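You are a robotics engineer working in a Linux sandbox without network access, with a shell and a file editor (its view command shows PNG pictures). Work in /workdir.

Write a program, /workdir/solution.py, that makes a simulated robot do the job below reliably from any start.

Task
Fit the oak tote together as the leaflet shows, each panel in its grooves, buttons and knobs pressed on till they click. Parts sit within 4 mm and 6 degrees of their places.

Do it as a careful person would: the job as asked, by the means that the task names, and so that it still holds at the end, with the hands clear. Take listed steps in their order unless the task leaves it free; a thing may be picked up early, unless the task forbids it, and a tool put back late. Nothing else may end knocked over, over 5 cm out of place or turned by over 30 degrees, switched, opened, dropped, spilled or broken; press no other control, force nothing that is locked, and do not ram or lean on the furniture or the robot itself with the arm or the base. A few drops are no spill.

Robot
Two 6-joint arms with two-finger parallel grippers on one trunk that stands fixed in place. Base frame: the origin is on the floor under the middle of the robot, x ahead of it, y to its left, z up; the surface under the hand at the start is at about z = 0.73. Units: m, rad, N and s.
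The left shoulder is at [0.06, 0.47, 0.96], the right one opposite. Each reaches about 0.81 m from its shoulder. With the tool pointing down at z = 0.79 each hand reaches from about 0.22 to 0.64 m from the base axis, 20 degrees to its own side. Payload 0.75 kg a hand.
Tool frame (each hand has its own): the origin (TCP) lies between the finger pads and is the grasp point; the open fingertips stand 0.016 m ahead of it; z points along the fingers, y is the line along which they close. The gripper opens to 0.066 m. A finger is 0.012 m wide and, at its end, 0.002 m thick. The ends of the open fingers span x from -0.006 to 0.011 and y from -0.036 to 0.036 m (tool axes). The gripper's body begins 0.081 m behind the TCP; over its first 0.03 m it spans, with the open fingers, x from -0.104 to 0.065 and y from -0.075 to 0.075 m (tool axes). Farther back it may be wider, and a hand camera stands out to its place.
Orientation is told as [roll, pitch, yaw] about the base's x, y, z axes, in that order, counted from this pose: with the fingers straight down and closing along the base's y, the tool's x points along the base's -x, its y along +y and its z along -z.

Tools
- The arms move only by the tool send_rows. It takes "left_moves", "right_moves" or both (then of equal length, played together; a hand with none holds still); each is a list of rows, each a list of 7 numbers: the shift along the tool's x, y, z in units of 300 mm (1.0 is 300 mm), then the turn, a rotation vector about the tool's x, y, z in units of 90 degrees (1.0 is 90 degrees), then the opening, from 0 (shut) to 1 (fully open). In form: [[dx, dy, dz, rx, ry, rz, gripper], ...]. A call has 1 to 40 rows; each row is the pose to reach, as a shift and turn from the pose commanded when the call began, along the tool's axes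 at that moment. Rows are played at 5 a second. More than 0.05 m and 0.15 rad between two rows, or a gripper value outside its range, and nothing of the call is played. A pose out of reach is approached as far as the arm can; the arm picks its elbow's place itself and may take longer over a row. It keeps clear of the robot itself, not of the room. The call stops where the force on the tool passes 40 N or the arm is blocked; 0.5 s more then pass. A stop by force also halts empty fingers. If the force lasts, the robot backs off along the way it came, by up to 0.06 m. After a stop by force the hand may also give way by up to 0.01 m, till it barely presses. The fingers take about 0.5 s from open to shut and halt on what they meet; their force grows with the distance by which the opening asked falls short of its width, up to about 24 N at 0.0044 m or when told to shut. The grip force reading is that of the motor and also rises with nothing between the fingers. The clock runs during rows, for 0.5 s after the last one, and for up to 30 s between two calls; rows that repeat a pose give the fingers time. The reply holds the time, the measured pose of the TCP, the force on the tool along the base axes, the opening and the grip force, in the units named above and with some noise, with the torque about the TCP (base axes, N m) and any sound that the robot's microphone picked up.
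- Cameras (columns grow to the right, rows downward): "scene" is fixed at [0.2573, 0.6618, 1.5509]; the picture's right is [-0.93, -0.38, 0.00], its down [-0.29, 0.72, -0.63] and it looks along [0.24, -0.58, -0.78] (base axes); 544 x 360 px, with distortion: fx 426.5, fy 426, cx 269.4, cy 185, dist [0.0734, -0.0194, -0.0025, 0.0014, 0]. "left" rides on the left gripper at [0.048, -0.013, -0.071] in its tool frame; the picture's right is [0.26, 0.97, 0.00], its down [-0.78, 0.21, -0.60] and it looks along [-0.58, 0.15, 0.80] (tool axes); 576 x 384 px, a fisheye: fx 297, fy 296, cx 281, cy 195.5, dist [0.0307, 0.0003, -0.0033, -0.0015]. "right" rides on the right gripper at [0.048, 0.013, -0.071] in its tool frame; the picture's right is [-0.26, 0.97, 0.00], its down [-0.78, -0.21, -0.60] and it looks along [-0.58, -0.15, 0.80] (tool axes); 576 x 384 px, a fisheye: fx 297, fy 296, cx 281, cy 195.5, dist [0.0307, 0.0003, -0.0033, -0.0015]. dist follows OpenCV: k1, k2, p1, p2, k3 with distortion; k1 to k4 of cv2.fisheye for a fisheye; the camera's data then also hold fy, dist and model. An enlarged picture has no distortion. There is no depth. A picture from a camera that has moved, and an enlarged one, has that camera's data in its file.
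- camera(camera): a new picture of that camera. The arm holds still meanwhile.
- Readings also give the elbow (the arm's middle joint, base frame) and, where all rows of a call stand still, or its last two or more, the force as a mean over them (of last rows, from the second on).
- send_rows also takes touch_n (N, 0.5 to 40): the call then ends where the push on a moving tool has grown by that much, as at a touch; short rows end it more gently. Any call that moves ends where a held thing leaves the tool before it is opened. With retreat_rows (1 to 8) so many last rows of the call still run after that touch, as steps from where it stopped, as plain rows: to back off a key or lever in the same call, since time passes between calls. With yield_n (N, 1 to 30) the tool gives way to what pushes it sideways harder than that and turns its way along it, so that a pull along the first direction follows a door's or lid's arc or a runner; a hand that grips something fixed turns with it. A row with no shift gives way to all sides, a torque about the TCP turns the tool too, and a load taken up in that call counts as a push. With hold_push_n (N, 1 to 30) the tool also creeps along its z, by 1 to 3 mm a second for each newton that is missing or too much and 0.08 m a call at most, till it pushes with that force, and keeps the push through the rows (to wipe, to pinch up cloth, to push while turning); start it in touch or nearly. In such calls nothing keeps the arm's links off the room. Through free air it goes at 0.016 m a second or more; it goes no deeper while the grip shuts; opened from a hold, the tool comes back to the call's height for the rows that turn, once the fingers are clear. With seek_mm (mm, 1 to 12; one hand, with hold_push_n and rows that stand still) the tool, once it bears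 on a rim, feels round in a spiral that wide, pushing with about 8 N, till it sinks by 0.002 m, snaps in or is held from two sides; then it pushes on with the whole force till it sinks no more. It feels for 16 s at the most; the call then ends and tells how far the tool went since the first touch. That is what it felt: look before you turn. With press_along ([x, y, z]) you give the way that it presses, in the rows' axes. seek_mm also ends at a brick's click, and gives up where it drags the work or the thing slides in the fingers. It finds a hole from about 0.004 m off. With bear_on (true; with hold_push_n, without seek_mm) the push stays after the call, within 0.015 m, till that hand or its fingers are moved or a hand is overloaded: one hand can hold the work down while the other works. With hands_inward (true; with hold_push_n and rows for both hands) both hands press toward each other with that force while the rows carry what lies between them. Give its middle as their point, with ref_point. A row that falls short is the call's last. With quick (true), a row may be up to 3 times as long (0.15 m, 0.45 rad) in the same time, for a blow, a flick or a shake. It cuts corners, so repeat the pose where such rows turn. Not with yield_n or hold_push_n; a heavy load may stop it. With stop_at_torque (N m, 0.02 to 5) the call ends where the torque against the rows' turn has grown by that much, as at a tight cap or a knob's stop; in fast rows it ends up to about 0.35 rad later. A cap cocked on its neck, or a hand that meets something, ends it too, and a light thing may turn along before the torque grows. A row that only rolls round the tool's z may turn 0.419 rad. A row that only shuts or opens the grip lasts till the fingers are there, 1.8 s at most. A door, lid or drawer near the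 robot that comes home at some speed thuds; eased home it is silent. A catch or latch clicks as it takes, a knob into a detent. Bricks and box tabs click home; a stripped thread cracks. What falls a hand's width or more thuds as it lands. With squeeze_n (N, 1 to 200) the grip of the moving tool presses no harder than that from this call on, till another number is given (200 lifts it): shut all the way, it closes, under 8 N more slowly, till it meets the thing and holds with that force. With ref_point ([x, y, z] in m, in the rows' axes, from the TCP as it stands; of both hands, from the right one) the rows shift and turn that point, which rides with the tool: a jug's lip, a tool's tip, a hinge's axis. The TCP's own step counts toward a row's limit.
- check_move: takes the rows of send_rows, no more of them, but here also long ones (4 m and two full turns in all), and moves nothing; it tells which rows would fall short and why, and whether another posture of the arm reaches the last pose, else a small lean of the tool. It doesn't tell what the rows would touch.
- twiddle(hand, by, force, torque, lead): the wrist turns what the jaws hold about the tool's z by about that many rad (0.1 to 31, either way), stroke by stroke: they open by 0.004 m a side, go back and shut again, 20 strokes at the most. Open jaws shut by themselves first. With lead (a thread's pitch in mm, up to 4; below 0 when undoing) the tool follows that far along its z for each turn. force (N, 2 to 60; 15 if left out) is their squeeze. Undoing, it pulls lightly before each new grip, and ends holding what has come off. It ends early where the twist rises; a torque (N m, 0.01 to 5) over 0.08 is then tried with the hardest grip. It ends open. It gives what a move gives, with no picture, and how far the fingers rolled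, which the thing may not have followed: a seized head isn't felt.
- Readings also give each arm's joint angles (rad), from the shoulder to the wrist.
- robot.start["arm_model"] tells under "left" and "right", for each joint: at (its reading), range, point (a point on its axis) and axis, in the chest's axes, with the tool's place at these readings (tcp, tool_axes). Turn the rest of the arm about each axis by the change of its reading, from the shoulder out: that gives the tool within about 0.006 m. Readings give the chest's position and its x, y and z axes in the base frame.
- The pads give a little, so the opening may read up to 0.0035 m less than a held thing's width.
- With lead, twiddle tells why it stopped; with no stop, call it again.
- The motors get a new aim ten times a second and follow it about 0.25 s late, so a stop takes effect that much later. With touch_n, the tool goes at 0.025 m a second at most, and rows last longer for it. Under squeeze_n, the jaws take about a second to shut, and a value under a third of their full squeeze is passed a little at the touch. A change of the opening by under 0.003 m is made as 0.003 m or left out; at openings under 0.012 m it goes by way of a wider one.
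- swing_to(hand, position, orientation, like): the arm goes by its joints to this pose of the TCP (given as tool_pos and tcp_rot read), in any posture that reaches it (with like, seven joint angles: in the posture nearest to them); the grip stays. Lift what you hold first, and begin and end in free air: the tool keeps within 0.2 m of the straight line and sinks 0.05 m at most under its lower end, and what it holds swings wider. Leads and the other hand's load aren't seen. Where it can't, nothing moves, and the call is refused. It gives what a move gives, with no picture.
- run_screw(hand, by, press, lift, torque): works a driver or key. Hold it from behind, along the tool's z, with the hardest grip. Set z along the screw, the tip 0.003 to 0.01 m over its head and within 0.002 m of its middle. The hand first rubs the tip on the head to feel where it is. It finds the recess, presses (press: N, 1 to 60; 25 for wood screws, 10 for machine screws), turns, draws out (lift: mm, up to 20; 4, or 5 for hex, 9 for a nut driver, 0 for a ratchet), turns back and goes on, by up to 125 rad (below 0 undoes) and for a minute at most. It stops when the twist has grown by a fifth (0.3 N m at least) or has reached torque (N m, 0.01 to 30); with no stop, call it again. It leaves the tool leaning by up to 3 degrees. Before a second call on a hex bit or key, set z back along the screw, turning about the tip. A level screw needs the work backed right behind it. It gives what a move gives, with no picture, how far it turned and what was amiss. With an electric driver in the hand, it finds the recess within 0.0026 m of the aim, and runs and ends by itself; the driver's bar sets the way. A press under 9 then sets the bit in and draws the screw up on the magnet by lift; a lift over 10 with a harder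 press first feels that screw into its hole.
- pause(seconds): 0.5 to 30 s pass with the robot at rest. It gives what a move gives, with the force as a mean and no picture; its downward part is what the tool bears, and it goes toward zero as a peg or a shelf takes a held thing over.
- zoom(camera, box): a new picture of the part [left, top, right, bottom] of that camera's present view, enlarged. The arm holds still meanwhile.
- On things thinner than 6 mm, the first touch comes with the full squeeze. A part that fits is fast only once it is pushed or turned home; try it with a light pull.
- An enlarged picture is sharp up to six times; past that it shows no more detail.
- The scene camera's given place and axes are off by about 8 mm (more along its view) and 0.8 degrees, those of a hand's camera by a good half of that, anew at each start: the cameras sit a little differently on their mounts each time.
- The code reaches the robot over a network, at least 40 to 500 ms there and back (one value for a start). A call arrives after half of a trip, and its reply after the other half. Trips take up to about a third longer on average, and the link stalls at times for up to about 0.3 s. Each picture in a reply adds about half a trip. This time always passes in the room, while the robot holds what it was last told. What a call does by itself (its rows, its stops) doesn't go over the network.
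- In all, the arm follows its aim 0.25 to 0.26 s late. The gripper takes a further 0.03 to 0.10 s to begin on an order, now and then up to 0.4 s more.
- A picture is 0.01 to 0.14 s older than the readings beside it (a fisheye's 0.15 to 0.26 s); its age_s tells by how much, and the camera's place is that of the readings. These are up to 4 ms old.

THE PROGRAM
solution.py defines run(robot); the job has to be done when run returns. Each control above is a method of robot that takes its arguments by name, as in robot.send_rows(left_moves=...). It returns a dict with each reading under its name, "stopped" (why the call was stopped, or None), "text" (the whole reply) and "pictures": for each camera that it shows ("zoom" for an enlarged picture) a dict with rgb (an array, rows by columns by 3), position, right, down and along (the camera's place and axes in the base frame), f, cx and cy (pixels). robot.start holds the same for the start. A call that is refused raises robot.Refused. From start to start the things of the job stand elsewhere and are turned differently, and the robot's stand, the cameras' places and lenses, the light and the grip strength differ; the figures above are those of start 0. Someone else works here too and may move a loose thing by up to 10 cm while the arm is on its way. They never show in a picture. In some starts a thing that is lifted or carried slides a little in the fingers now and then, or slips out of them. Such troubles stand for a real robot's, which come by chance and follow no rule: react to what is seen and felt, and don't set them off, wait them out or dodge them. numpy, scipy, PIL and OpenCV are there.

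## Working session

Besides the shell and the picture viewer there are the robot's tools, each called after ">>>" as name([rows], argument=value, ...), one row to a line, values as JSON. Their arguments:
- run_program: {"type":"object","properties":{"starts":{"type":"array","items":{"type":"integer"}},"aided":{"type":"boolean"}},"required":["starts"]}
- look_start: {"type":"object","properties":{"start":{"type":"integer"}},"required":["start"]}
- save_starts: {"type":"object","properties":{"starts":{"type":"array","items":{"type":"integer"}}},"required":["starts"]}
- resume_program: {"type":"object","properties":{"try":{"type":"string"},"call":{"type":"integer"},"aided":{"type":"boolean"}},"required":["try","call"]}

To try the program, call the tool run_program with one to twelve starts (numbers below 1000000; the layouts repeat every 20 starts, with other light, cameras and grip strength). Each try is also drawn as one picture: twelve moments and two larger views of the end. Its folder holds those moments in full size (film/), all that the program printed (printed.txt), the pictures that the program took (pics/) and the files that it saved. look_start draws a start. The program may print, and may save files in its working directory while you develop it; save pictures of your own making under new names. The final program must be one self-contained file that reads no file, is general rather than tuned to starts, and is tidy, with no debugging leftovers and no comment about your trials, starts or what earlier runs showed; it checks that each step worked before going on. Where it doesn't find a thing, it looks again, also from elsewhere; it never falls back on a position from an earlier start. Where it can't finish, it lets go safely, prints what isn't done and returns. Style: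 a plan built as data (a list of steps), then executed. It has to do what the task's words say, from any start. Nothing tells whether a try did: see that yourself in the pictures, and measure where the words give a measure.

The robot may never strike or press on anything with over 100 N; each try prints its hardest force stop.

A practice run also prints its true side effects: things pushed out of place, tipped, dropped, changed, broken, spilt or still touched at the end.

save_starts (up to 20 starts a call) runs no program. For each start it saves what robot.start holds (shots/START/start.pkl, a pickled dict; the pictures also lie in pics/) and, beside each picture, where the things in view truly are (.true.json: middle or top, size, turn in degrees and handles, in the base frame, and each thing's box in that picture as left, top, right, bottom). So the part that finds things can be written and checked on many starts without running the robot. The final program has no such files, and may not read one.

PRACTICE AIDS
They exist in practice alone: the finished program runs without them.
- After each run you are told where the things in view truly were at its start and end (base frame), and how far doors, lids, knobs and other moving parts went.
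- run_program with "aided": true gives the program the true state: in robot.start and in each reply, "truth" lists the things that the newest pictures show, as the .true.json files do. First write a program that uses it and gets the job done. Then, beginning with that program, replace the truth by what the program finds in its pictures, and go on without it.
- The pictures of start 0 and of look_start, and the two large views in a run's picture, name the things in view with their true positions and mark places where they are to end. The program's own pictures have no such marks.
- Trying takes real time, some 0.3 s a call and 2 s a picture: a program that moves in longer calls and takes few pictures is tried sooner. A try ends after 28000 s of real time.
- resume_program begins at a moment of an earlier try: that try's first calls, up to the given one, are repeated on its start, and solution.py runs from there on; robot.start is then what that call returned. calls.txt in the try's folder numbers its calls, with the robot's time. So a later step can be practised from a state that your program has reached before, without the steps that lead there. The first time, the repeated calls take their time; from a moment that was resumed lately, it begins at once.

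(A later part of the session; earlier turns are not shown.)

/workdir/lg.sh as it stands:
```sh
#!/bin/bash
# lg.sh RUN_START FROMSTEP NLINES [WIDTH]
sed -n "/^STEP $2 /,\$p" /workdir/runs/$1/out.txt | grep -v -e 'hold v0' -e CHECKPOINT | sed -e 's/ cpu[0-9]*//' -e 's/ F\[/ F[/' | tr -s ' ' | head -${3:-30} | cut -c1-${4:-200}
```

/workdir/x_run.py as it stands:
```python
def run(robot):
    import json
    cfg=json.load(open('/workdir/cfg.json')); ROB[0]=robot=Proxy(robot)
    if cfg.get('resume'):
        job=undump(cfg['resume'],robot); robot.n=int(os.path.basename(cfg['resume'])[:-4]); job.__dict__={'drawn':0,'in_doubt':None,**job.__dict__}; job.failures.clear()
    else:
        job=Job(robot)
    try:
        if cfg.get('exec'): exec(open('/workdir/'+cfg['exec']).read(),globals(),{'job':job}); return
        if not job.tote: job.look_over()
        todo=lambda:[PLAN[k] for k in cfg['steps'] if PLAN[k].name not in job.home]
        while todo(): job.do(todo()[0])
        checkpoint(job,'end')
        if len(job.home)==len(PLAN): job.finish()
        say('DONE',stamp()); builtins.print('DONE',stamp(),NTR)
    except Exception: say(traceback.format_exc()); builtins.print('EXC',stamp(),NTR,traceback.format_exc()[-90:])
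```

```bash
cd /workdir; ./lg.sh 033_start72 18 40 200; grep -c SLIP runs/032_start*/out.txt | tr '\n' ' '; grep -h -A1 "own SLIP" runs/032_start*/out.txt | tr -s ' ' | grep -v '^--' | paste - - | sed -e 's/hold v[0-9]* //g' | cut -c1-170 | head -50
```

```text
STEP 18 near knob [1164 t2572 m133]
[1170 t2592 m134] sight knob [0.7 1.4 0.1] 1deg tilt 95 0.56 v[78, 79, 80]
[1170 t2592 m134] pick right knob [ 698. -184. 745.] p[ 0. 0. 11.] az0 t138 ^ LOWERED room 0.01
 see v81 [-0.7 -0. -0.6 -0.3 -0. -0.4] 0.53/17
 shut [-0.6 0.9 0.3 -0.3 -0. 0.4] F[-10.0, -5.2, 3.7] gap 45.9
 hold v82 own [ 0. 0.1 -0.8 0.1 -3.2 0.6] 0.61/13 0.60/13 gap 26.0
[1180 t2611 m134] set down right at [ 342. -111. 752.] lying 
 hold v83 own [ 0. -0.1 0. 0.3 0.2 0.3] 0.57/12 0.58/12 gap 26.0
 let go at [ 341.9 -110.8 751.8] [-74.7 -60.6] F[-4.2, -3.0, 5.3] gap 26.0
[1194 t2653 m134] sight knob [ 0.4 -1.3 1.5] 4deg tilt 91 0.54 v[84, 85, 86]
[1194 t2653 m134] pick left knob [ 342. -112. 754.] p[ 0. 0. 15.] az0 t50 ^ room 0.24
 see v87 [-1.4 -0.4 0.3 0.7 0.1 -0.4] 0.78/18
 shut [-0. -0.1 0.5 0.3 -0.2 -0.1] F[-4.2, 7.9, 4.8] gap 45.9
 hold v88 own [ 0.1 -0.1 -0.3 0. -0.9 0. ] 0.76/13 0.76/13 gap 26.0
[1202 t2673 m134] fit left p[-4. 0. 15.] az-1 t49 drop 0 room 0.31
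 look v[89, 90] miss [ 1.2 -0.2 26.4] rot [ 0.2 2. -0.9] sc [55 63 80] tote [ 0.1 -1.4 1. ] F[-2.7, 4.2, 0.0] gap 26.0
 look v[91, 92] miss [-0. 0.9 0.1] rot [ 0.7 0.3 -0.1] sc [55 66 77] tote [-0.2 -0.4 1.2] F[3.7, -9.1, 2.0] gap 25.7
 edged 3 [ 0.3 -0. 1.5] [ 0.3 -0. 1.5 0.1 0.7 -0.1] F[4.6, -10.1, 2.2] gap 25.7
 plunged 3 [ 0.5 -0.1 -2.7] F[-5.6, 10.2, 4.4] gap 25.7
 look v[93, 94] miss [ 0.1 0.2 -3. ] rot [0.3 1.1 0. ] sc [52 60 75] tote [ 0.1 -0.5 1.1] F[-5.6, 10.2, 4.4] gap 25.7
 bore -0.3,-0.1,2.5:0 -0.2,-0.3,2.4:1 -0.4,-0.5,2.3:3 -0.6,-0.3,2.2:4 -0.7,-0.1,2.1:6 -2.1,0.5,2.2:4 -2.1,-0.1,2.1:10 -2.1,-0.1,2.0:6
 let go at [462.1 -45.4 921. ] [0.3 0.3] F[8.0, -19.3, 1.8] gap 25.7
[1233 t2725 m134] measure [ 0.6 -0.4 2.1 0.1 0.7 -0.6] 0.65 v[95, 96] 
[1233 t2725 m134] push knob 30
 see v97 [ 0.5 0.4 1.7 -0.1 -0.6 0. ] 0.65/15
 shut [ 0.8 0.6 1.4 0.4 -0.1 0.1] F[-13.4, -10.7, -6.6] gap 66.0
 edged 3 [-0.5 -0.2 1.6 0.1 -0.1 0. ] F[8.7, 7.4, -1.3] gap 0.0
 !! call 1250 None ['heard: snap']
 bore -1.5,-1.8,-0.4:5 -1.1,-1.6,-1.2:12 -1.4,-2.3,-1.3:6 -1.2,-2.3,-2.1:9 -1.4,-3.1,-2.1:9 -1.1,-2.9,-2.1:14 -1.7,-3.0,-2.4:14*
[1256 t2771 m134] measure [ 1.2 -0.3 1.2 -0.3 -0.2 -0.2] 0.49 v[98, 99] clicked
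DONE [1257 t2777 m134]
runs/032_start48/out.txt:2 runs/032_start49/out.txt:0 runs/032_start56/out.txt:0 runs/032_start60/out.txt:4 runs/032_start61/out.txt:2 runs/032_start62/out.txt:0 runs/032_start64/out.txt:0 runs/032_start65/out.txt:2 runs/032_start72/out.txt:9 runs/032_start79/out.txt:1  own SLIP [ 2. -0.5 7.4 0.9 -2.2 0.1] 0.36/4 0.55/8 gap 4.8	 side [ 2. -0. 0.9 0.1 -2.5 -0.7] 0.58/11 0.62/13 gap 4.8
 own SLIP [ 0.4 -0.3 -8.4 -0.1 -3.4 0.2] 0.42/7 0.53/10 gap 5.0	 side SLIP [ 1. -0.9 -6.7 0.8 -2.7 0.5] 0.21/0 0.55/10 gap 5.0
 own SLIP [ 6.4 1.1 13.1 -0.3 -2.3 0.6] 0.37/6 0.52/10 gap 5.0	 side SLIP [ 0.6 -0.2 -7.6 -0.3 -2. -0.1] 0.25/2 0.69/15 gap 5.0
 own SLIP [ 3.7 -0.8 12.9 -0.3 0.6 -0.4] 0.53/9 0.60/13 gap 4.8	 side [-1. 0.1 -2.3 -0.7 -0.3 0.3] 0.52/10 0.52/10 gap 4.8
 own SLIP [1. 0.8 5.5 0.6 1.1 0.4] 0.56/9 0.64/11 gap 4.7	 side [-1.4 -0.9 -1.5 -0.1 1.9 0.2] 0.61/13 0.60/13 gap 4.7
 own SLIP [ 7.1 0.8 24.3 -0.5 -3. 1. ] 0.47/8 0.55/11 gap 4.7	 side [ 3.1 0.8 2.3 -0.3 -0.4 -0.4] 0.44/8 0.58/12 gap 4.7
 own SLIP [ 2.3 0.7 5.5 0.3 -0.5 0.4] 0.67/10 0.72/13 gap 5.0	 side [-1.9 -0.9 0.2 -0.1 1.1 0.3] 0.60/14 0.59/13 gap 5.0
 own SLIP [ 1. 0.2 -5.9 0. -1.6 -0.2] 0.37/5 0.53/9 gap 5.0	 side SLIP [ 3.1 0.3 -5.4 0.9 -2.3 0.5] 0.26/2 0.51/9 gap 5.0
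 own SLIP [12.3 -1. 27. -0. 2.7 -0.3] 0.09/-4 0.36/5 gap 30.1	 side [-0.7 -0. -0.1 0.1 0.1 0.2] 0.43/2 0.47/2 gap 30.1
 own SLIP [13.1 -1. 27.5 0.1 3.7 -0.5] 0.09/-4 0.34/4 gap 30.1	 side [0.1 0. 0. 0.1 0.3 0.2] 0.47/2 0.49/2 gap 30.1
 own SLIP [12.9 -0.8 26.8 0. 1.5 -0.1] 0.09/-4 0.33/4 gap 30.1	 side [-0. 0. 0.2 0.1 -0. 0.1] 0.48/2 0.46/2 gap 30.1
```

View /workdir/runs/033_start72/film.png

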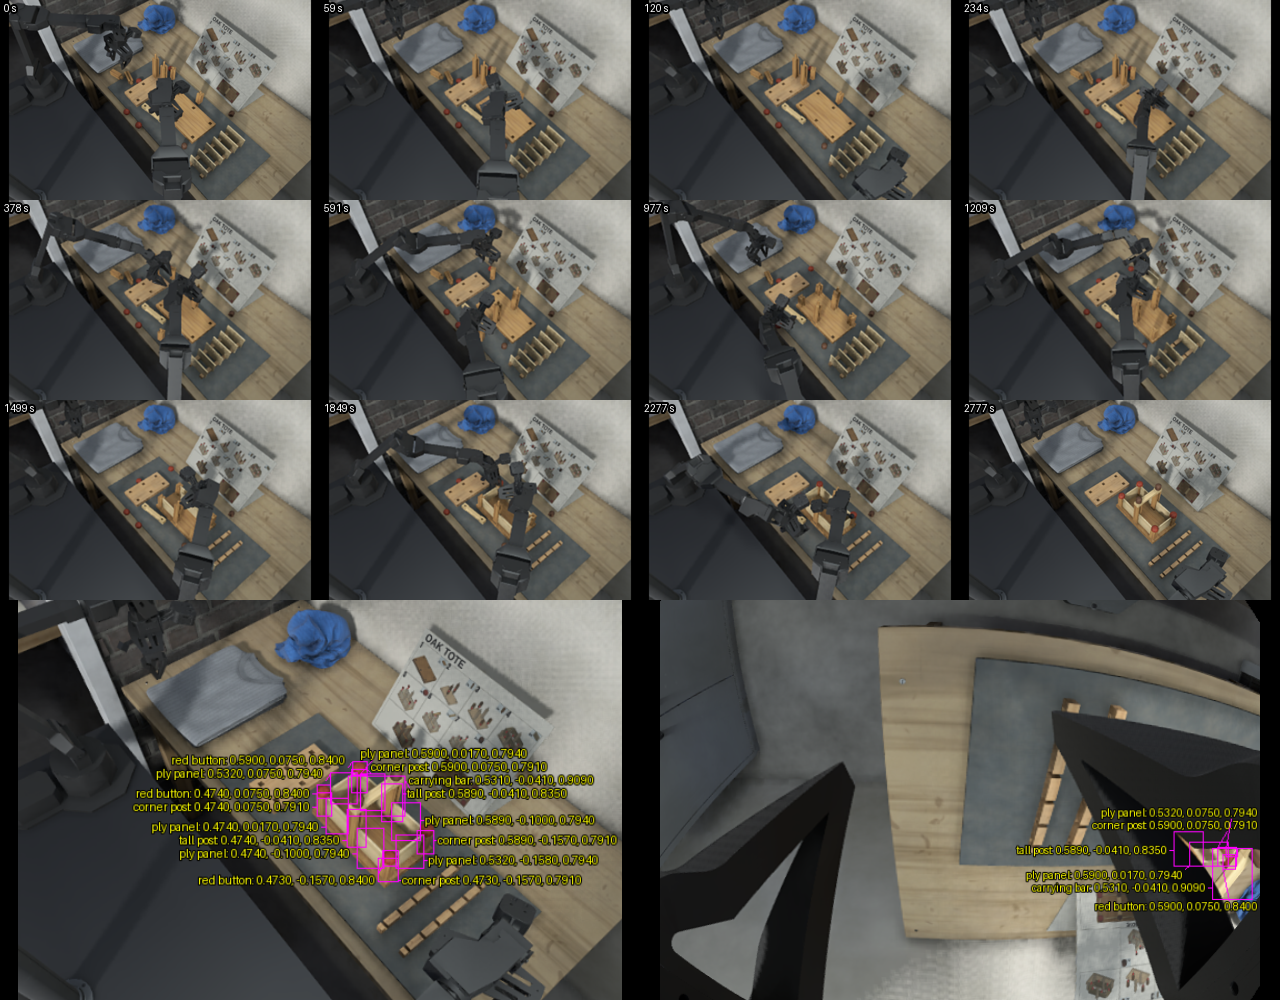

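```bash
cd /workdir && grep -l "left the tool" runs/0*/out.txt; grep -h -B6 "!! call.*left the tool" runs/0*/out.txt | grep -E "pick|hand over|fit |set down|!!" | tr -s ' ' | cut -c1-150; echo; grep -E "not between|is no longer|is not where|not in its place" runs/02[6-9]*/out.txt runs/03*/out.txt | cut -c6-150; ls runs | wc -l
```

```text
runs/026_start19/out.txt
runs/027_start20/out.txt
runs/027_start29/out.txt
runs/030_start47/out.txt
[326 t640 cpu47] pick right panel [ 563. -334. 779.] p[ 0. 0. 25.] az0 t0 room 0.43
 !! call 327 stopped in row 8 (right hand): the held thing left the tool; the commanded pose is now the measured one ['stopped in row 8 (right hand): 
[659 t930 cpu82] pick right panel [ 426. -229. 780.] p[40. 0. 25.] az180 t82 room 0.31
 !! call 668 stopped in row 5 (right hand): the held thing left the tool; the commanded pose is now the measured one ['stopped in row 5 (right hand): 
[759 t1496 cpu130] pick right panel [ 512. -228. 779.] p[40. 0. 25.] az180 t65 room 0.37
 !! call 767 stopped in row 5 (right hand): the held thing left the tool; the commanded pose is now the measured one ['stopped in row 5 (right hand): 
[202 t478 cpu72] pick left corner post [709. 261. 742.] p[ 0. 0. 14.] az0 t140 ^ room 0.08
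[210 t494 cpu74] hand over from left p[ 0. 0. 35.] az-90 t25 at [296. -73. 920.]
 !! call 211 stopped in row 6 (left hand): the held thing left the tool; the commanded pose is now the measured one ['stopped in row 6 (left hand): th

026_start0/out.txt:PRINT [170 t424 cpu59] far right post: the corner post is no longer where it was seen
026_start0/out.txt:PRINT [580 t1321 cpu118] right end panel: the panel is not in its place
026_start19/out.txt:PRINT [801 t1519 cpu131] near right button: the button is not in its place
026_start19/out.txt:PRINT [850 t1611 cpu139] near right button: the button is not in its place
026_start19/out.txt:PRINT [892 t1699 cpu150] near right button: the button is not in its place
026_start19/out.txt:PRINT [933 t1790 cpu163] near right button: the button is not in its place
026_start19/out.txt:PRINT [975 t1875 cpu175] near right button: the button is not in its place
026_start19/out.txt:PRINT [1011 t1972 cpu194] near right button: the button is not where it was seen
027_start20/out.txt:PRINT [668 t961 cpu83] far left panel: the panel is not between the fingers
027_start22/out.txt:PRINT [313 t600 cpu71] near right post: the corner post is not where it was seen
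027_start22/out.txt:PRINT [316 t610 cpu72] near right post: the corner post is not where it was seen
027_start22/out.txt:PRINT [320 t624 cpu72] near right post: the corner post is not where it was seen
027_start22/out.txt:PRINT [324 t639 cpu73] near right post: the corner post is not where it was seen
027_start22/out.txt:PRINT [327 t648 cpu73] near right post: the corner post is not where it was seen
027_start22/out.txt:PRINT [331 t664 cpu73] near right post: the corner post is not where it was seen
027_start22/out.txt:PRINT [334 t673 cpu74] near right post: the corner post is not where it was seen
027_start22/out.txt:PRINT [338 t688 cpu74] near right post: the corner post is not where it was seen
027_start25/out.txt:PRINT [923 t1618 cpu141] bar: the bar is not where it was seen
027_start26/out.txt:PRINT [1064 t1883 cpu187] far knob: the knob is not where it was seen
027_start27/out.txt:PRINT [230 t509 cpu64] far right post: the corner post is not where it was seen
027_start27/out.txt:PRINT [234 t525 cpu65] far right post: the corner post is not where it was seen
027_start27/out.txt:PRINT [238 t542 cpu67] far right post: the corner post is not where it was seen
027_start27/out.txt:PRINT [911 t1888 cpu175] bar: the bar is not where it was seen
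027_start28/out.txt:PRINT [164 t366 cpu98] near tall post: the tall post is not in its place
027_start28/out.txt:PRINT [244 t540 cpu114] far left post: the corner post is not where it was seen
027_start28/out.txt:PRINT [258 t604 cpu144] far left post: the corner post is not where it was seen
027_start28/out.txt:PRINT [272 t669 cpu179] far left post: the corner post is not where it was seen
027_start28/out.txt:PRINT [286 t734 cpu213] far left post: the corner post is not where it was seen
027_start28/out.txt:PRINT [300 t798 cpu253] far left post: the corner post is not where it was seen
027_start28/out.txt:PRINT [314 t836 cpu257] far left post: the corner post is not where it was seen
027_start28/out.txt:PRINT [328 t901 cpu290] far left post: the corner post is not where it was seen
027_start28/out.txt:PRINT [342 t965 cpu328] far left post: the corner post is not where it was seen
027_start29/out.txt:PRINT [457 t884 cpu77] far left panel: the panel is not where it was seen
027_start29/out.txt:PRINT [767 t1516 cpu130] left end panel: the panel is not between the fingers
028_start30/out.txt:PRINT [418 t999 cpu193] near right post: the corner post is not where it was seen
028_start32/out.txt:PRINT [348 t596 cpu110] far right post: the corner post is no longer where it was seen
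028_start37/out.txt:PRINT [721 t1640 cpu188] far right button: the button is not where it was seen
028_start39/out.txt:PRINT [249 t508 cpu94] far right post: the corner post is no longer where it was seen
030_start47/out.txt:PRINT [211 t498 cpu74] far right post: the corner post is not between the fingers
032_start61/out.txt:PRINT [826 t1562 cpu299] far right button: the button is not where it was seen
032_start65/out.txt:PRINT [802 t1635 cpu303] near right button: the button is not where it was seen
91
```

```bash
cd /workdir && cat src/g_plan_view.py src/g_search.py
```

```text
# --------------------------------------------------------------------------------------
# Many pictures laid over each other on level planes, to find what stands on the table
# --------------------------------------------------------------------------------------
CELL, BINS = 2 * MM, 12


def open_pixels(pic):
    """Where in a picture the robot's own hands do not show."""
    uv = np.stack(np.meshgrid(np.arange(3.5, pic.w, 8), np.arange(3.5, pic.h, 8)), -1)
    covered = hidden(np.zeros(3), 0.3 * pic.rays(uv).reshape(-1, 3), pic.screens, -2 * MM).reshape(uv.shape[:2])
    return cv2.resize(cv2.dilate(covered.astype(np.uint8), None), (pic.w, pic.h), interpolation=cv2.INTER_NEAREST) == 0


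def edge_pixels(pic, allowed):
    """Pixels on edges, with the edges' directions and strengths."""
    gx, gy = (cv2.Sobel(pic.tone(), cv2.CV_32F, *order, scale=1 / 8) for order in ((1, 0), (0, 1)))
    xx, yy, xy = (gx * gx).sum(2), (gy * gy).sum(2), (gx * gy).sum(2)
    angle, size = np.arctan2(2 * xy, xx - yy) / 2, np.sqrt(np.hypot(2 * xy, xx - yy))
    dx, dy = ((2000 * size * f(angle)).astype(np.int16) for f in (np.cos, np.sin))
    v, u = np.nonzero((cv2.Canny(dx, dy, 25, 45, L2gradient=True) > 0) & allowed)
    return (np.column_stack([u, v]).astype(float), np.column_stack([-np.sin(angle[v, u]), np.cos(angle[v, u])]),
            size[v, u] / (size[v, u] + 0.025))


def redness(pic):
    """High on the painted buttons, middling on the knobs and low on wood and mat, in any light."""
    v = np.log(cv2.GaussianBlur(pic.rgb.astype(np.float32), (0, 0), 1.0) + 6)
    red = v[..., 0] + v[..., 2] - 2 * v[..., 1]
    return np.minimum(red - np.median(red), v[..., 0] - v[..., 1] - 0.05)


class PlanView:
    def __init__(self, pics, lowest, highest):
        self.pics, self.lowest = pics, np.array(lowest[:2])
        self.size = tuple(np.ceil((np.array(highest[:2]) - self.lowest) / CELL).astype(int))
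        self.xy = self.lowest + CELL * np.stack(np.indices(self.size), -1)
        self.open = [open_pixels(pic) for pic in pics]
        self.edges = [edge_pixels(pic, allowed) for pic, allowed in zip(pics, self.open)]
        self.levels = {}

    def views(self, z, step=1):
        """For each picture, the pixels of the cells at height z, and which of the cells it shows well."""
        P = np.insert(self.xy[::step, ::step], 2, z, -1)
        for pic, allowed in zip(self.pics, self.open):
            uv, ray = pic.project(P), P - pic.T[:3, 3]
            shown = pic.inside(uv, 2) & (ray @ pic.T[:3, 2] > 0.02) & (np.hypot(ray[..., 0], ray[..., 1]) < -1.7 * ray[..., 2])
            yield uv, shown & (sample(allowed.astype(np.uint8), uv) > 0)

    def level(self, z):
        """For each direction and cell at height z, the share of the pictures that show such an edge there."""
        key = round(z / MM)
        if key not in self.levels:
            total, count = np.zeros((BINS,) + self.size, np.float32), np.zeros(self.size, np.float32)
            for pic, (uv, along, strength), (_, shown) in zip(self.pics, self.edges, self.views(z, 4)):
                shown = np.kron(shown, np.ones((4, 4), bool))[:self.size[0], :self.size[1]]
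                at = pic.on_level(uv, z)[:, :2]
                along = unit(pic.on_level(uv + along, z)[:, :2] - at)
                turn, votes = np.arctan2(along[:, 1], along[:, 0]) * BINS / math.pi, np.zeros_like(total)
                for aside, weight in ((-0.9, 0.7), (0.9, 0.7), (-0.35, 1), (0.35, 1)):
                    cells = np.round((at - self.lowest) / CELL + aside * along[:, ::-1] * (1, -1)).astype(int)
                    on = ((cells >= 0) & (cells < self.size)).all(1)
                    for near in (np.floor(turn[on]), np.ceil(turn[on])):
                        votes[near.astype(int) % BINS, cells[on, 0], cells[on, 1]] = weight * strength[on]
                total += votes * shown
                count += shown
            self.levels[key] = total / (count + 1)
        return self.levels[key]

    def line(self, edges, middle, direction, half):
        """The mean of the edges along a line at that offset from each cell."""
        n = int(np.clip(half / CELL, 2, 24))
        steps = np.round((middle + np.outer((np.arange(n) + 0.5) / n * 2 - 1, direction) * half) / CELL).astype(int)
        pad = np.abs(steps).max()
        plane = np.pad(edges[round(math.atan2(direction[1], direction[0]) * BINS / math.pi) % BINS], pad)
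        return sum(plane[i:i + self.size[0], j:j + self.size[1]] for i, j in steps + pad) / n

    def peaks(self, score, most, apart):
        top = (score == cv2.dilate(score, np.ones((2 * int(apart / CELL) + 1,) * 2, np.uint8))) & (score > 0)
        return [tuple(cell) for cell in np.argwhere(top)[np.argsort(-score[top])[:most]]]

    def outlines(self, z, half, most, swing=90 * DEG, allowed=True):
        """The best places, as (score, pose) pairs, for a level rectangle at height z, or a line if it has no width."""
        swing = min(swing, 45 * DEG) if half[0] == half[1] else swing
        yaws = np.linspace(-swing, swing, int(swing * max(half) / CELL / 1.1) + 4, endpoint=False)
        best, turn, edges = np.zeros(self.size, np.float32), np.zeros(self.size), self.level(z)
        for yaw in yaws:
            axes = about(2, yaw)[:2, :2].T
            sides = [(self.line(edges, side * half[1 - k] * axes[1 - k], axes[k], half[k]), half[k] ** 0.5)
                     for k in (0, 1) for side in (-1, 1) if half[k]]
            score = np.exp(sum(np.log(side + 0.03) * weight for side, weight in sides) / sum(w for _, w in sides))
            turn[score > best] = yaw
            best = np.maximum(best, score).astype(np.float32)
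        return [(best[c], upright((*self.xy[c], z), turn[c])) for c in self.peaks(best * allowed, most, 0.012)]

    def blobs(self, z, radius, low, high, most):
        """The best places for a round thing at height z whose redness lies between the bounds."""
        total, count = 0, 0
        for pic, (uv, shown) in zip(self.pics, self.views(z)):
            red = sample(redness(pic), uv)
            total, count = total + ((red > low) & (red < high) & shown), count + shown
        score = cv2.GaussianBlur((total / (count + 1)).astype(np.float32), (0, 0), 0.45 * radius / CELL)
        return [(score[c], shift(*self.xy[c], z)) for c in self.peaks(score, most, radius)]


# --------------------------------------------------------------------------------------
# Telling what stands where
# --------------------------------------------------------------------------------------
LYING, ON_EDGE, LEVEL = about(1, math.pi / 2), about(0, math.pi / 2), np.eye(3)
STILL = [LEVEL]
FALLEN = [about(2, yaw) @ about(1, pitch * DEG) for yaw in (0, math.pi) for pitch in (0, -12, 12)]
LEANING = [about(2, yaw) @ about(1, pitch * DEG) @ about(0, roll * DEG)
           for yaw in (0, math.pi) for pitch in (0, -13, 13, -26, 26) for roll in (0, 45)]
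PROPPED = (MAT + 14 * MM, MAT + 7 * MM, MAT + 21 * MM)
RESTS = {   # how a kind of part may rest, the heights above the table of what may bear it, and how it may lean there
    "panel": [(LEVEL, (MAT + 4.7 * MM, MAT), STILL)],
    "tall post": [(LEVEL, (MAT + BOARD - TENON_LENGTH,), STILL), (LYING, (MAT, 0), FALLEN), (LYING, PROPPED, LEANING)],
    "corner post": [(LEVEL, (MAT, 0), STILL), (LYING, (MAT, 0), FALLEN), (LYING, PROPPED, LEANING)],
    "bar": [(LEVEL, (MAT, 0), STILL), (ON_EDGE, (MAT, 0), STILL), (LEVEL, PROPPED, LEANING[:10]),
            (ON_EDGE, PROPPED, LEANING[:10:2])],
}
TINTS = {"button": (0.42, 9), "knob": (0.1, 0.42)}
CAP_TURNS = ([LEVEL, about(0, math.pi)] + [about(2, k * math.pi / 3) @ about(1, 27 * DEG) for k in range(6)]
             + [about(2, k * math.pi / 6) @ LYING for k in range(12)])
TWINS = {"corner post": turns(4), "tall post": turns(4)[:2]}   # turns that leave the outline as it is
KIT = {"panel": 6, "tall post": 2, "button": 4, "knob": 2, "bar": 1, "corner post": 4}
HOLDERS = {"tall post": "stand", "panel": "rack"}
FRINGE = Boxes.between([[(x, side * (MAT_HALF[1] + y), -MAT), (0.6, side, z)] for side in (-1, 1)   # room that is left to
                        for x, y, z in ((-0.25, 0.1, 0.035), (MAT_HALF[0] + 0.05, 0.13, 0.115))])   # things beside the mat
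SURE, LIKELY = 0.44, 0.37   # how well the pictures must show a part


def showing(pic, thing, solids):
    """The share of a thing that a picture should show."""
    eye, points = pic.T[:3, 3], apply(thing.T, thing.shape.extent[::1 + len(thing.shape.extent) // 16])
    shown = pic.inside(pic.project(points), 5) & ((points - eye) @ pic.T[:3, 2] > 0)
    if shown.any():
        shown &= ~hidden(eye, points, [(shape, pic.T @ T) for shape, T in pic.screens] + in_view(pic, solids), 2 * MM)
    return shown.mean()


def best_fit(pics, solids, kind, poses, cov, guesses=30, count=6):
    """Fits a thing near each pose to the pictures that show it best; gives the best share of edges found and its pose."""
    fits = []
    for T in poses:
        thing = Thing(kind, T)
        worth = [showing(pic, thing, solids) ** 2 * pic.f[0] / norm(thing.middle() - pic.T[:3, 3]) for pic in pics]
        some = [pics[k] for k in np.argsort(worth)[::-1][:count] if worth[k] > 0.15 * max(worth)]
        found = Fit(some, [thing.solid()], solids, thing.middle(), cov, guesses, 540 // max(len(some), 3))
        fits.append((found.score * min(1.0, 0.4 + 0.6 * len(some) / min(3, len(pics))), found.motion @ T))
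    return max(fits, key=first)


def groove_signs(pic, post, solids):
    """For each side of a post: 1 if the picture shows a groove's dark stripe on it, -1 if it shows none, else 0."""
    eye, signs, solids = pic.T[:3, 3], np.zeros(4), solids + [(shape, pic.T @ T) for shape, T in pic.screens]
    across, up = np.meshgrid(np.linspace(-9, 9, 19) * MM, np.linspace(6, 65, 20) * MM)
    for k, side in enumerate(post.T @ turns(4)):
        points = apply(side, np.dstack([np.full(up.shape, POST_HALF), across, up]))
        ray, uv = unit(eye - points.mean((0, 1))) @ side[:3, :3], pic.project(points)
        if ray[0] > max(0.15, 0.55 * abs(ray[1])):
            rows = (pic.inside(uv, 3) & ~hidden(eye, points.reshape(-1, 3), solids, -1.5 * MM).reshape(up.shape)).all(1)
            if rows.sum() > 3:
                light = sample(pic.tone()[..., 0], uv[rows])
                dip = np.median(np.minimum(light[:, :6].max(1), light[:, -6:].max(1)) - light[:, 4:-4].min(1))
                signs[k] = int(dip > 0.3) - int(dip < 0.15)
    return signs


def cap_poses(room, kind, place):
    """The ways in which a button or knob can rest at a place: flat, on its side, or tipped over an edge."""
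    extent, poses = SHAPES[kind].extent, []
    supports = {room.support(place + (x, y, 0)) for x, y in square(0, 0, 7 * MM)}
    for R, support in itertools.product(CAP_TURNS, supports):
        middle = R[:, 2] * extent[:, 2].max() / 2
        poses.append(pose(R, (*(place - middle)[:2], support - (extent @ R[2]).min())))
    return poses


class Search:
    """Finds things in pictures from many sides, within a window of the table."""

    def __init__(self, room, pics, lowest, highest):
        self.room, self.pics, self.view = room, pics, PlanView(pics, lowest, highest)

    def best(self, kind, poses, cov, **options):
        return best_fit(self.pics, [one.solid() for one in self.room.standing()], kind, poses, cov, **options)

    def fixture(self, kind, poses):
        """The level thing that fits the pictures best near one of the poses."""
        _, T = self.best(kind, poses, spread((2, 2, 0.5), (0.1, 0.1, 0.7)), count=12)
        return Thing(kind, upright((*T[:2, 3], poses[0][2, 3]), yaw_of(T)))

    def board(self, kind, z, half):
        return self.fixture(kind, [T for _, T in self.view.outlines(z, half, 2)])

    def rack(self, z):
        """The rack with its panels, from the row that their upper edges form."""
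        tops = [T for _, T in self.view.outlines(z + SLOTS[0][2, 3] + PANEL_HALF[2], PANEL_HALF[:2], 9)]
        poses = [upright((*T[:2, 3], z), yaw_of(T) - math.pi / 2) @ shift(x=-slot[0, 3]) for T in tops[:4] for slot in SLOTS]
        misses = [sum(min(0.015, *(norm((T @ slot - top)[:2, 3]) for top in tops)) for slot in SLOTS) for T in poses]
        return self.fixture("full rack", [poses[k] for k in np.argsort(misses)[:3]])

    def leaflet(self, beyond):
        _, foot = self.view.outlines(self.room.table, (0, 0.21), 1, 20 * DEG, self.view.xy[..., 0] > beyond)[0]
        poses = [foot @ pose(about(1, 30 * DEG), (0, y, 4 * MM)) for y in np.linspace(-0.15, 0.15, 11)]
        return Thing("leaflet", self.best("leaflet", poses, spread((3, 12, 3), (0.3, 3, 0.7), foot), count=14)[1])

    def guesses(self, kind):
        """Batches of places, each with how plain it is, the poses that the part may have there and their covariance."""
        shape, table = SHAPES[kind], self.room.table
        if kind in TINTS:
            radius, _, height = shape.extent.max(0)
            for support in (MAT, MAT + BOARD):
                yield [(share, cap_poses(self.room, kind, T[:3, 3]), spread((2.5, 2.5, 1), 7))
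                       for share, T in self.view.blobs(table + support + height / 2, radius, *TINTS[kind], 20) if share > 0.2]
        for R, supports, leans in RESTS.get(kind, ()):
            body = shape.cores.reshape(-1, 3)
            body = (body[body[:, 2] >= 0] if kind in TWINS else body) @ R.T
            half, middle = np.ptp(body, axis=0)[:2] / 2, (body.min(0) + body.max(0)) / 2
            ways = [pose(lean @ R, -UP * np.ptp(body[:, 2]) / 2) @ shift(*-R.T @ middle) for lean in leans]
            tilt = 0.7 if leans is STILL and kind != "bar" else 5
            for support in supports:
                places = self.view.outlines(table + support + body[:, 2].max() - (shape.extent @ R[2]).min(), half, 60)
                yield [(share, [T @ way for way in ways], spread((2, 2, 0.8 + 0.6 * tilt), (tilt, tilt, 0.06 / max(half))))
                       for share, T in places]

    def free(self, kind, T, slack=4.5 * MM):
        """Whether a part could be there without sinking into anything but its own holder."""
        holders = self.room.all(HOLDERS.get(kind)) if T[2, 2] > 0.95 else []
        return SHAPES[kind].bulk.at(T).gap(self.room.bodies(holders)) > -slack

    def find(self, kind, count):
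        """Adds the parts of a kind that it finds to the room, looking on till it is sure of so many."""
        found, sure = [], 0
        for batch in self.guesses(kind):
            batch = ((share, [T for T in poses if self.free(kind, T, 5.5 * MM if kind == "panel" else 9 * MM)], cov) for share, poses, cov in batch)
            for share, poses, cov in itertools.islice((guess for guess in batch if guess[1]), count - sure + 4):
                score, T = self.best(kind, poses, cov)
                if score > 0.25:
                    score, T = self.best(kind, T @ TWINS.get(kind, turns(1)), cov / 4, guesses=10, count=8)
                    found.append((math.sqrt(score * share), T))
            sure += self.admit(kind, found, SURE, len(found))
            if sure >= count:
                return
        self.admit(kind, found, LIKELY, count - sure)

    def find_missing(self):
        for kind, count in missing(self.room).items():
            self.find(kind, count)

    def admit(self, kind, found, least, most):
        added = 0
        for score, T in sorted(found, key=first, reverse=True):
            if score > least and added < most and self.free(kind, T):
                thing, solids = Thing(kind, T), [one.solid() for one in self.room.standing()]
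                if kind in GROOVES:
                    thing.signs += np.sign(sum(groove_signs(pic, thing, solids) for pic in self.pics))
                self.room.things.append(thing)
                added += 1
        return added


def table_window(base):
    return base.T[:3, 3] - (0.27, 0.5, 0), base.T[:3, 3] + (0.33, 0.52, 0)


def survey(room, calibration, pics):
    """Finds the fixtures, calibrates the arms anew on them, and finds the parts."""
    base = calibration.landmarks[0]
    search, top = Search(room, pics, *table_window(base)), base.T[2, 3]
    mat, stand, rack = search.board("mat", top - BOARD, MAT_HALF), search.board("stand", top, STAND_HALF), search.rack(top - BOARD)
    for doubt in (spread(3, 0.6), spread(1, 0.25)):
        calibration.sightings = []
        for pic, landmark in itertools.product(pics, (base, stand, rack, mat)):
            solids = [one.solid() for one in (base, stand, rack) if one is not landmark]
            found = Fit([pic], [landmark.solid()], solids, pic.T[:3, 3] + 0.3 * pic.T[:3, 2], doubt)
            if found.score > 0.45 and found.support > 8:
                calibration.add(pic, landmark, found, found.motion @ landmark.T)
        calibration.solve()
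        for pic in pics:
            pic.arm.correct(pic)
    search = Search(room, pics, *table_window(base))
    room.mat, room.table = mat, mat.T[2, 3] - MAT
    leaflet = search.leaflet(base.T[0, 3] + 0.18)
    room.furniture = (Boxes.between([(0.2, -1, 0), (1.2, 1, room.table)]) + mat.shape.bulk.at(mat.T)
                      + leaflet.shape.bulk.at(leaflet.T))
    room.fringe = FRINGE.at(mat.T)
    room.things = [base, stand, Thing("rack", rack.T)] + [Thing("panel", rack.T @ slot) for slot in SLOTS]
    search.find_missing()


def search_about(room, place, reach):
    """A search in new pictures of all that is within `reach` of a place."""
    target = np.array([*place[:2], room.table + 0.03])
    arm = min(room.idle(), key=lambda arm: norm(target - arm.chain.shoulder))
    pics = [look_at(room, arm, target, 0.11 + reach, swing, 25, reach) for swing in (-75, -25, 25, 75)]
    if sum(map(bool, pics)) < 2:
        raise Trouble("no hand can look there")
    return Search(room, [pic for pic in pics if pic], target - reach, target + reach)


def look_for_missing(room):
    """Looks over the whole table for the parts that the room lacks."""
    base = room.all("base")[0]
    for swing in (20, -20):
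        if missing(room):
            Search(room, look_round(room, base, swing), *table_window(base)).find_missing()


def missing(room):
    return {kind: count - len(room.all(kind)) for kind, count in KIT.items() if count > len(room.all(kind))}
```

```bash
cd /workdir && cat mk.sh rs.sh && ls && ./mk.sh && wc solution.py && head -60 solution.py
```

```text
#!/bin/bash
cd /workdir; cat src/*.py "$@" > solution.py; python -m py_compile solution.py; date +%T
#!/bin/bash
# rs.sh RUNPREFIX CALL STEPS [EXECFILE]: build a dev solution that resumes there (RUNPREFIX - = fresh); STEPS = python expr e.g. "range(6)" or "[7,9]"
cd /workdir
python - "$@" <<'P'
import sys,json,glob,os
a=sys.argv[1:]; c={'steps':list(eval(a[2]))}
if a[0]!='-':
    c['resume']=sorted(glob.glob(f'/workdir/runs/{a[0]}*'))[0]+f'/ck/{a[1]}.pkl'; assert os.path.exists(c['resume'])
if len(a)>3: c['exec']=a[3]
json.dump(c,open('cfg.json','w'))
P
./mk.sh x_dbg.py x_truth.py x_com.py x_hooks.py x_run.py
__pycache__
ba.py
bak
cfg.json
dev.py
e1.py
lg.sh
load.py
mk.sh
o.sh
off.py
old
pics
rs.sh
runs
shots
solution.py
src
start0
t_1.py
t_b1.py
t_b2.py
t_bore.py
t_cal.py
t_cal2.py
t_cal3.py
t_cal4.py
t_cand.py
t_crop.py
t_d1.py
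t_d2.py
t_d3.py
t_d4.py
t_dry.py
t_en.py
t_est.py
t_est2.py
t_f.py
t_feas.py
t_g.py
t_gr.py
t_h.py
t_hold.py
t_hs.py
t_kn.py
t_l.py
t_map.py
t_p1.py
t_s.py
t_sc.py
t_sc2.py
t_sc3.py
t_sc4.py
t_v.py
t_v2.py
t_why.py
tmp
vs.py
vs2.py
x_cal.py
x_com.py
x_dbg.py
x_e1.py
x_e2.py
x_hooks.py
x_run.py
x_truth.py
07:37:58
  2680  17796 140392 solution.py
import itertools
import math
from collections import Counter

import cv2
import numpy as np
from scipy import ndimage
from scipy.linalg import block_diag
from scipy.sparse.csgraph import dijkstra
from scipy.spatial import ConvexHull, KDTree
from scipy.spatial.distance import cdist
from scipy.spatial.transform import Rotation

# --------------------------------------------------------------------------------------
# Poses (4 x 4 matrices, metres) and cameras
# --------------------------------------------------------------------------------------
EX, EY, EZ = np.eye(3)
MM = 0.001
DEG = math.pi / 180
TOOL_DOWN = np.diag([-1.0, 1.0, -1.0])


def unit(v):
    v = np.asarray(v, float)
    return v / (np.linalg.norm(v, axis=-1, keepdims=True) + 1e-12)


def norm(v):
    return float(np.linalg.norm(v))


def first(pair):
    return pair[0]


def wrap(angle, period=2 * math.pi):
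    return (angle + period / 2) % period - period / 2


def rot(vec):
    return cv2.Rodrigues(np.asarray(vec, float).reshape(3, 1))[0]


def about(axis, angles):
    """Rotations about the x, y or z axis (0, 1, 2) for an array of angles."""
    angles = np.asarray(angles, float)
    R = np.zeros(angles.shape + (3, 3))
    i, j = (axis + 1) % 3, (axis + 2) % 3
    R[..., axis, axis] = 1
    R[..., i, i] = R[..., j, j] = np.cos(angles)
    R[..., j, i] = np.sin(angles)
    R[..., i, j] = -R[..., j, i]
    return R


def rotvec(R):
    return Rotation.from_matrix(R[..., :3, :3]).as_rotvec()


def pose(R=None, p=(0, 0, 0)):
```

>>> run_program(starts=[82,97])

```text
start 82: the program ran to its end; ended at 1844 s after 905 calls; force stops 0; side effects: none; picture: runs/034_start82/film.png
truly, at the start (base frame, m): corner post middle [0.307, -0.138, 0.787], turned -28.0 degrees; corner post middle [0.296, 0.326, 0.778], turned 145.0 degrees; corner post middle [0.495, 0.357, 0.752], turned 83.0 degrees; corner post middle [0.306, -0.029, 0.787], turned -6.0 degrees; tall post middle [0.52, 0.125, 0.835], turned -90.0 degrees; tall post middle [0.52, 0.191, 0.835], turned -90.0 degrees; ply panel middle [0.335, -0.33, 0.778], turned -90.0 degrees; ply panel middle [0.381, -0.33, 0.778], turned -90.0 degrees; ply panel middle [0.427, -0.33, 0.778], turned -90.0 degrees; ply panel middle [0.473, -0.33, 0.778], turned -90.0 degrees; ply panel middle [0.519, -0.33, 0.778], turned -90.0 degrees; ply panel middle [0.565, -0.33, 0.778], turned -90.0 degrees; carrying bar middle [0.289, -0.303, 0.749], turned -92.0 degrees; red button middle [0.303, 0.134, 0.748], turned 31.0 degrees; red button middle [0.545, 0.078, 0.748], turned -7.0 degrees; red button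 middle [0.353, 0.307, 0.748], turned -178.0 degrees
truly, at the end (base frame, m): corner post middle [0.538, -0.206, 0.791], turned 92.0 degrees; corner post middle [0.538, 0.026, 0.791], turned -179.0 degrees; corner post middle [0.421, -0.206, 0.791], turned 0.0 degrees; corner post middle [0.422, 0.026, 0.791], turned -89.0 degrees; tall post middle [0.422, -0.09, 0.835], turned -91.0 degrees; tall post middle [0.538, -0.09, 0.835], turned -90.0 degrees; ply panel middle [0.479, 0.026, 0.794], turned 180.0 degrees; ply panel middle [0.479, -0.207, 0.794], turned 0.0 degrees; ply panel middle [0.421, -0.149, 0.794], turned 90.0 degrees; ply panel middle [0.538, -0.032, 0.794], turned -90.0 degrees; ply panel middle [0.538, -0.148, 0.794], turned -90.0 degrees; ply panel middle [0.422, -0.032, 0.794], turned -90.0 degrees; carrying bar middle [0.479, -0.091, 0.909], turned 180.0 degrees; red button middle [0.421, -0.206, 0.84], turned -12.0 degrees; red button middle [0.538, 0.026, 0.84], turned 24.0 degrees; red button middle [0.422, 0.026, 0.84], turned -178.0 degrees
The tote is fitted together.

start 97: the program ran to its end; ended at 2364 s after 1116 calls; force stops 0; side effects: none; picture: runs/034_start97/film.png
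truly, at the start (base frame, m): corner post middle [0.638, 0.24, 0.787], turned 94.0 degrees; corner post middle [0.319, 0.345, 0.778], turned 113.0 degrees; corner post middle [0.663, 0.043, 0.787], turned -29.0 degrees; corner post middle [0.704, 0.304, 0.778], turned 30.0 degrees; tall post middle [0.57, 0.275, 0.835], turned -90.0 degrees; tall post middle [0.57, 0.341, 0.835], turned -90.0 degrees; ply panel middle [0.385, -0.18, 0.778], turned -90.0 degrees; ply panel middle [0.431, -0.18, 0.778], turned -90.0 degrees; ply panel middle [0.477, -0.18, 0.778], turned -90.0 degrees; ply panel middle [0.523, -0.18, 0.778], turned -90.0 degrees; ply panel middle [0.569, -0.18, 0.778], turned -90.0 degrees; ply panel middle [0.615, -0.18, 0.778], turned -90.0 degrees; carrying bar middle [0.39, -0.022, 0.749], turned 65.0 degrees; red button middle [0.531, 0.427, 0.748], turned -36.0 degrees; red button middle [0.402, 0.193, 0.748], turned -116.0 degrees; red button middle [0.321, 0.461, 0.744], turned 157.0 degrees
truly, at the end (base frame, m): corner post middle [0.472, 0.176, 0.791], turned -90.0 degrees; corner post middle [0.588, -0.056, 0.791], turned 91.0 degrees; corner post middle [0.588, 0.176, 0.791], turned -179.0 degrees; corner post middle [0.472, -0.056, 0.791], turned -1.0 degrees; tall post middle [0.588, 0.06, 0.835], turned -90.0 degrees; tall post middle [0.472, 0.06, 0.835], turned -90.0 degrees; ply panel middle [0.588, 0.119, 0.794], turned -90.0 degrees; ply panel middle [0.472, 0.119, 0.794], turned -90.0 degrees; ply panel middle [0.472, 0.002, 0.794], turned -90.0 degrees; ply panel middle [0.588, 0.002, 0.794], turned -90.0 degrees; ply panel middle [0.529, 0.177, 0.794], turned 0.0 degrees; ply panel middle [0.531, -0.056, 0.794], turned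 180.0 degrees; carrying bar middle [0.529, 0.06, 0.909], turned 180.0 degrees; red button middle [0.588, 0.176, 0.84], turned 130.0 degrees; red button middle [0.472, 0.176, 0.84], turned 170.0 degrees; red button middle [0.472, -0.056, 0.84], turned -89.0 degrees
far right button: the button is not where it was seen
The tote is fitted together.
```

View /workdir/runs/034_start97/film.png

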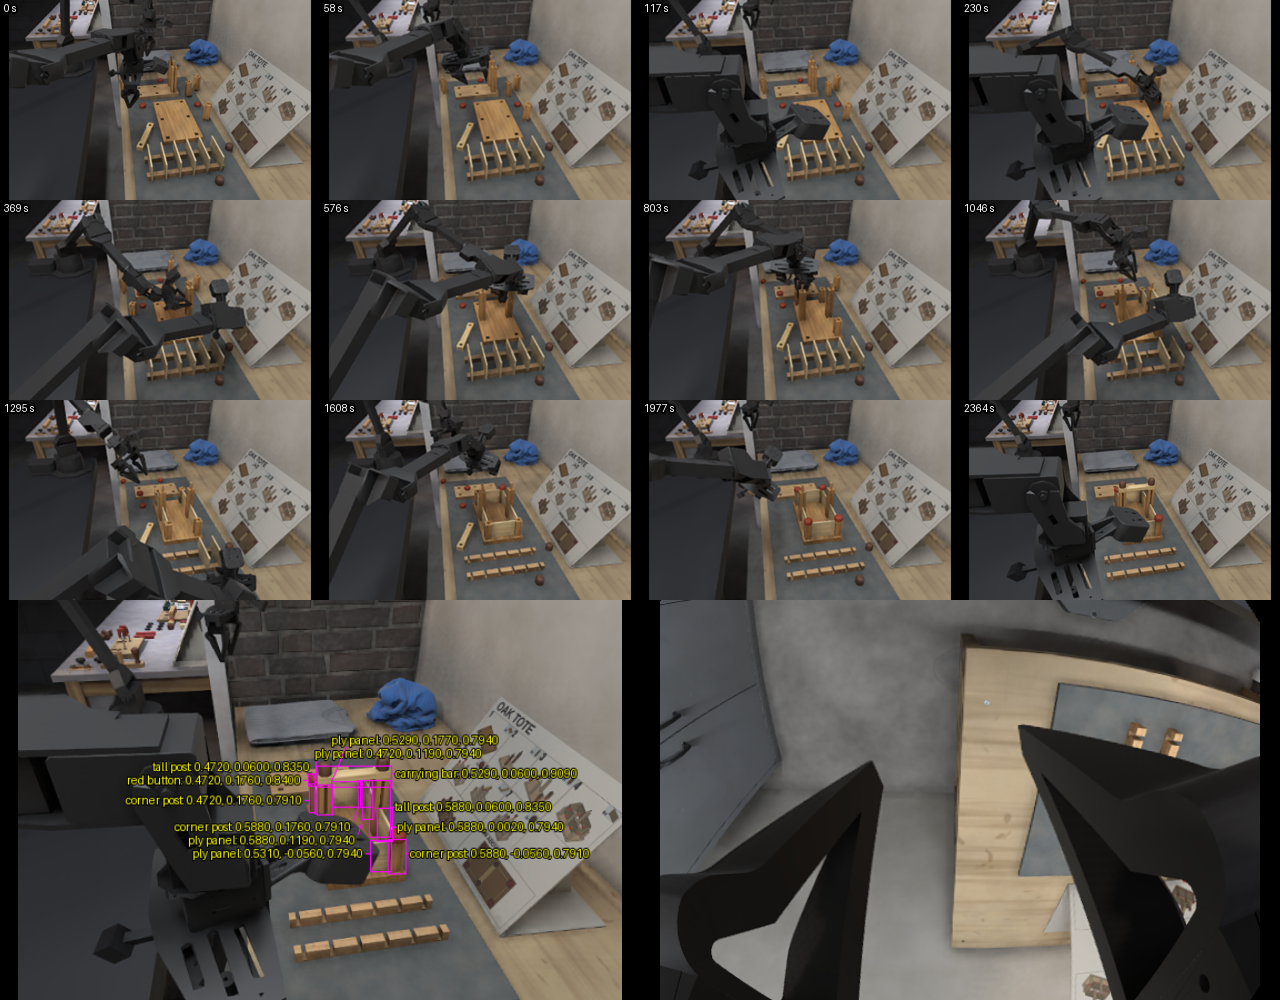

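```bash
cd /workdir && cp solution.py bak/solution_plain_034.py && ls runs/034_start97 runs/034_start97/film && ls start0/pics
```

```text
runs/034_start97:
calls.txt
film
film.png
pics
printed.txt
solution.py

runs/034_start97/film:
00_0s.png
01_58s.png
02_117s.png
03_230s.png
04_369s.png
05_576s.png
06_803s.png
07_1046s.png
08_1295s.png
09_1608s.png
10_1977s.png
11_2364s.png
000_left.json
000_left.png
000_right.json
000_right.png
000_scene.json
000_scene.png
```

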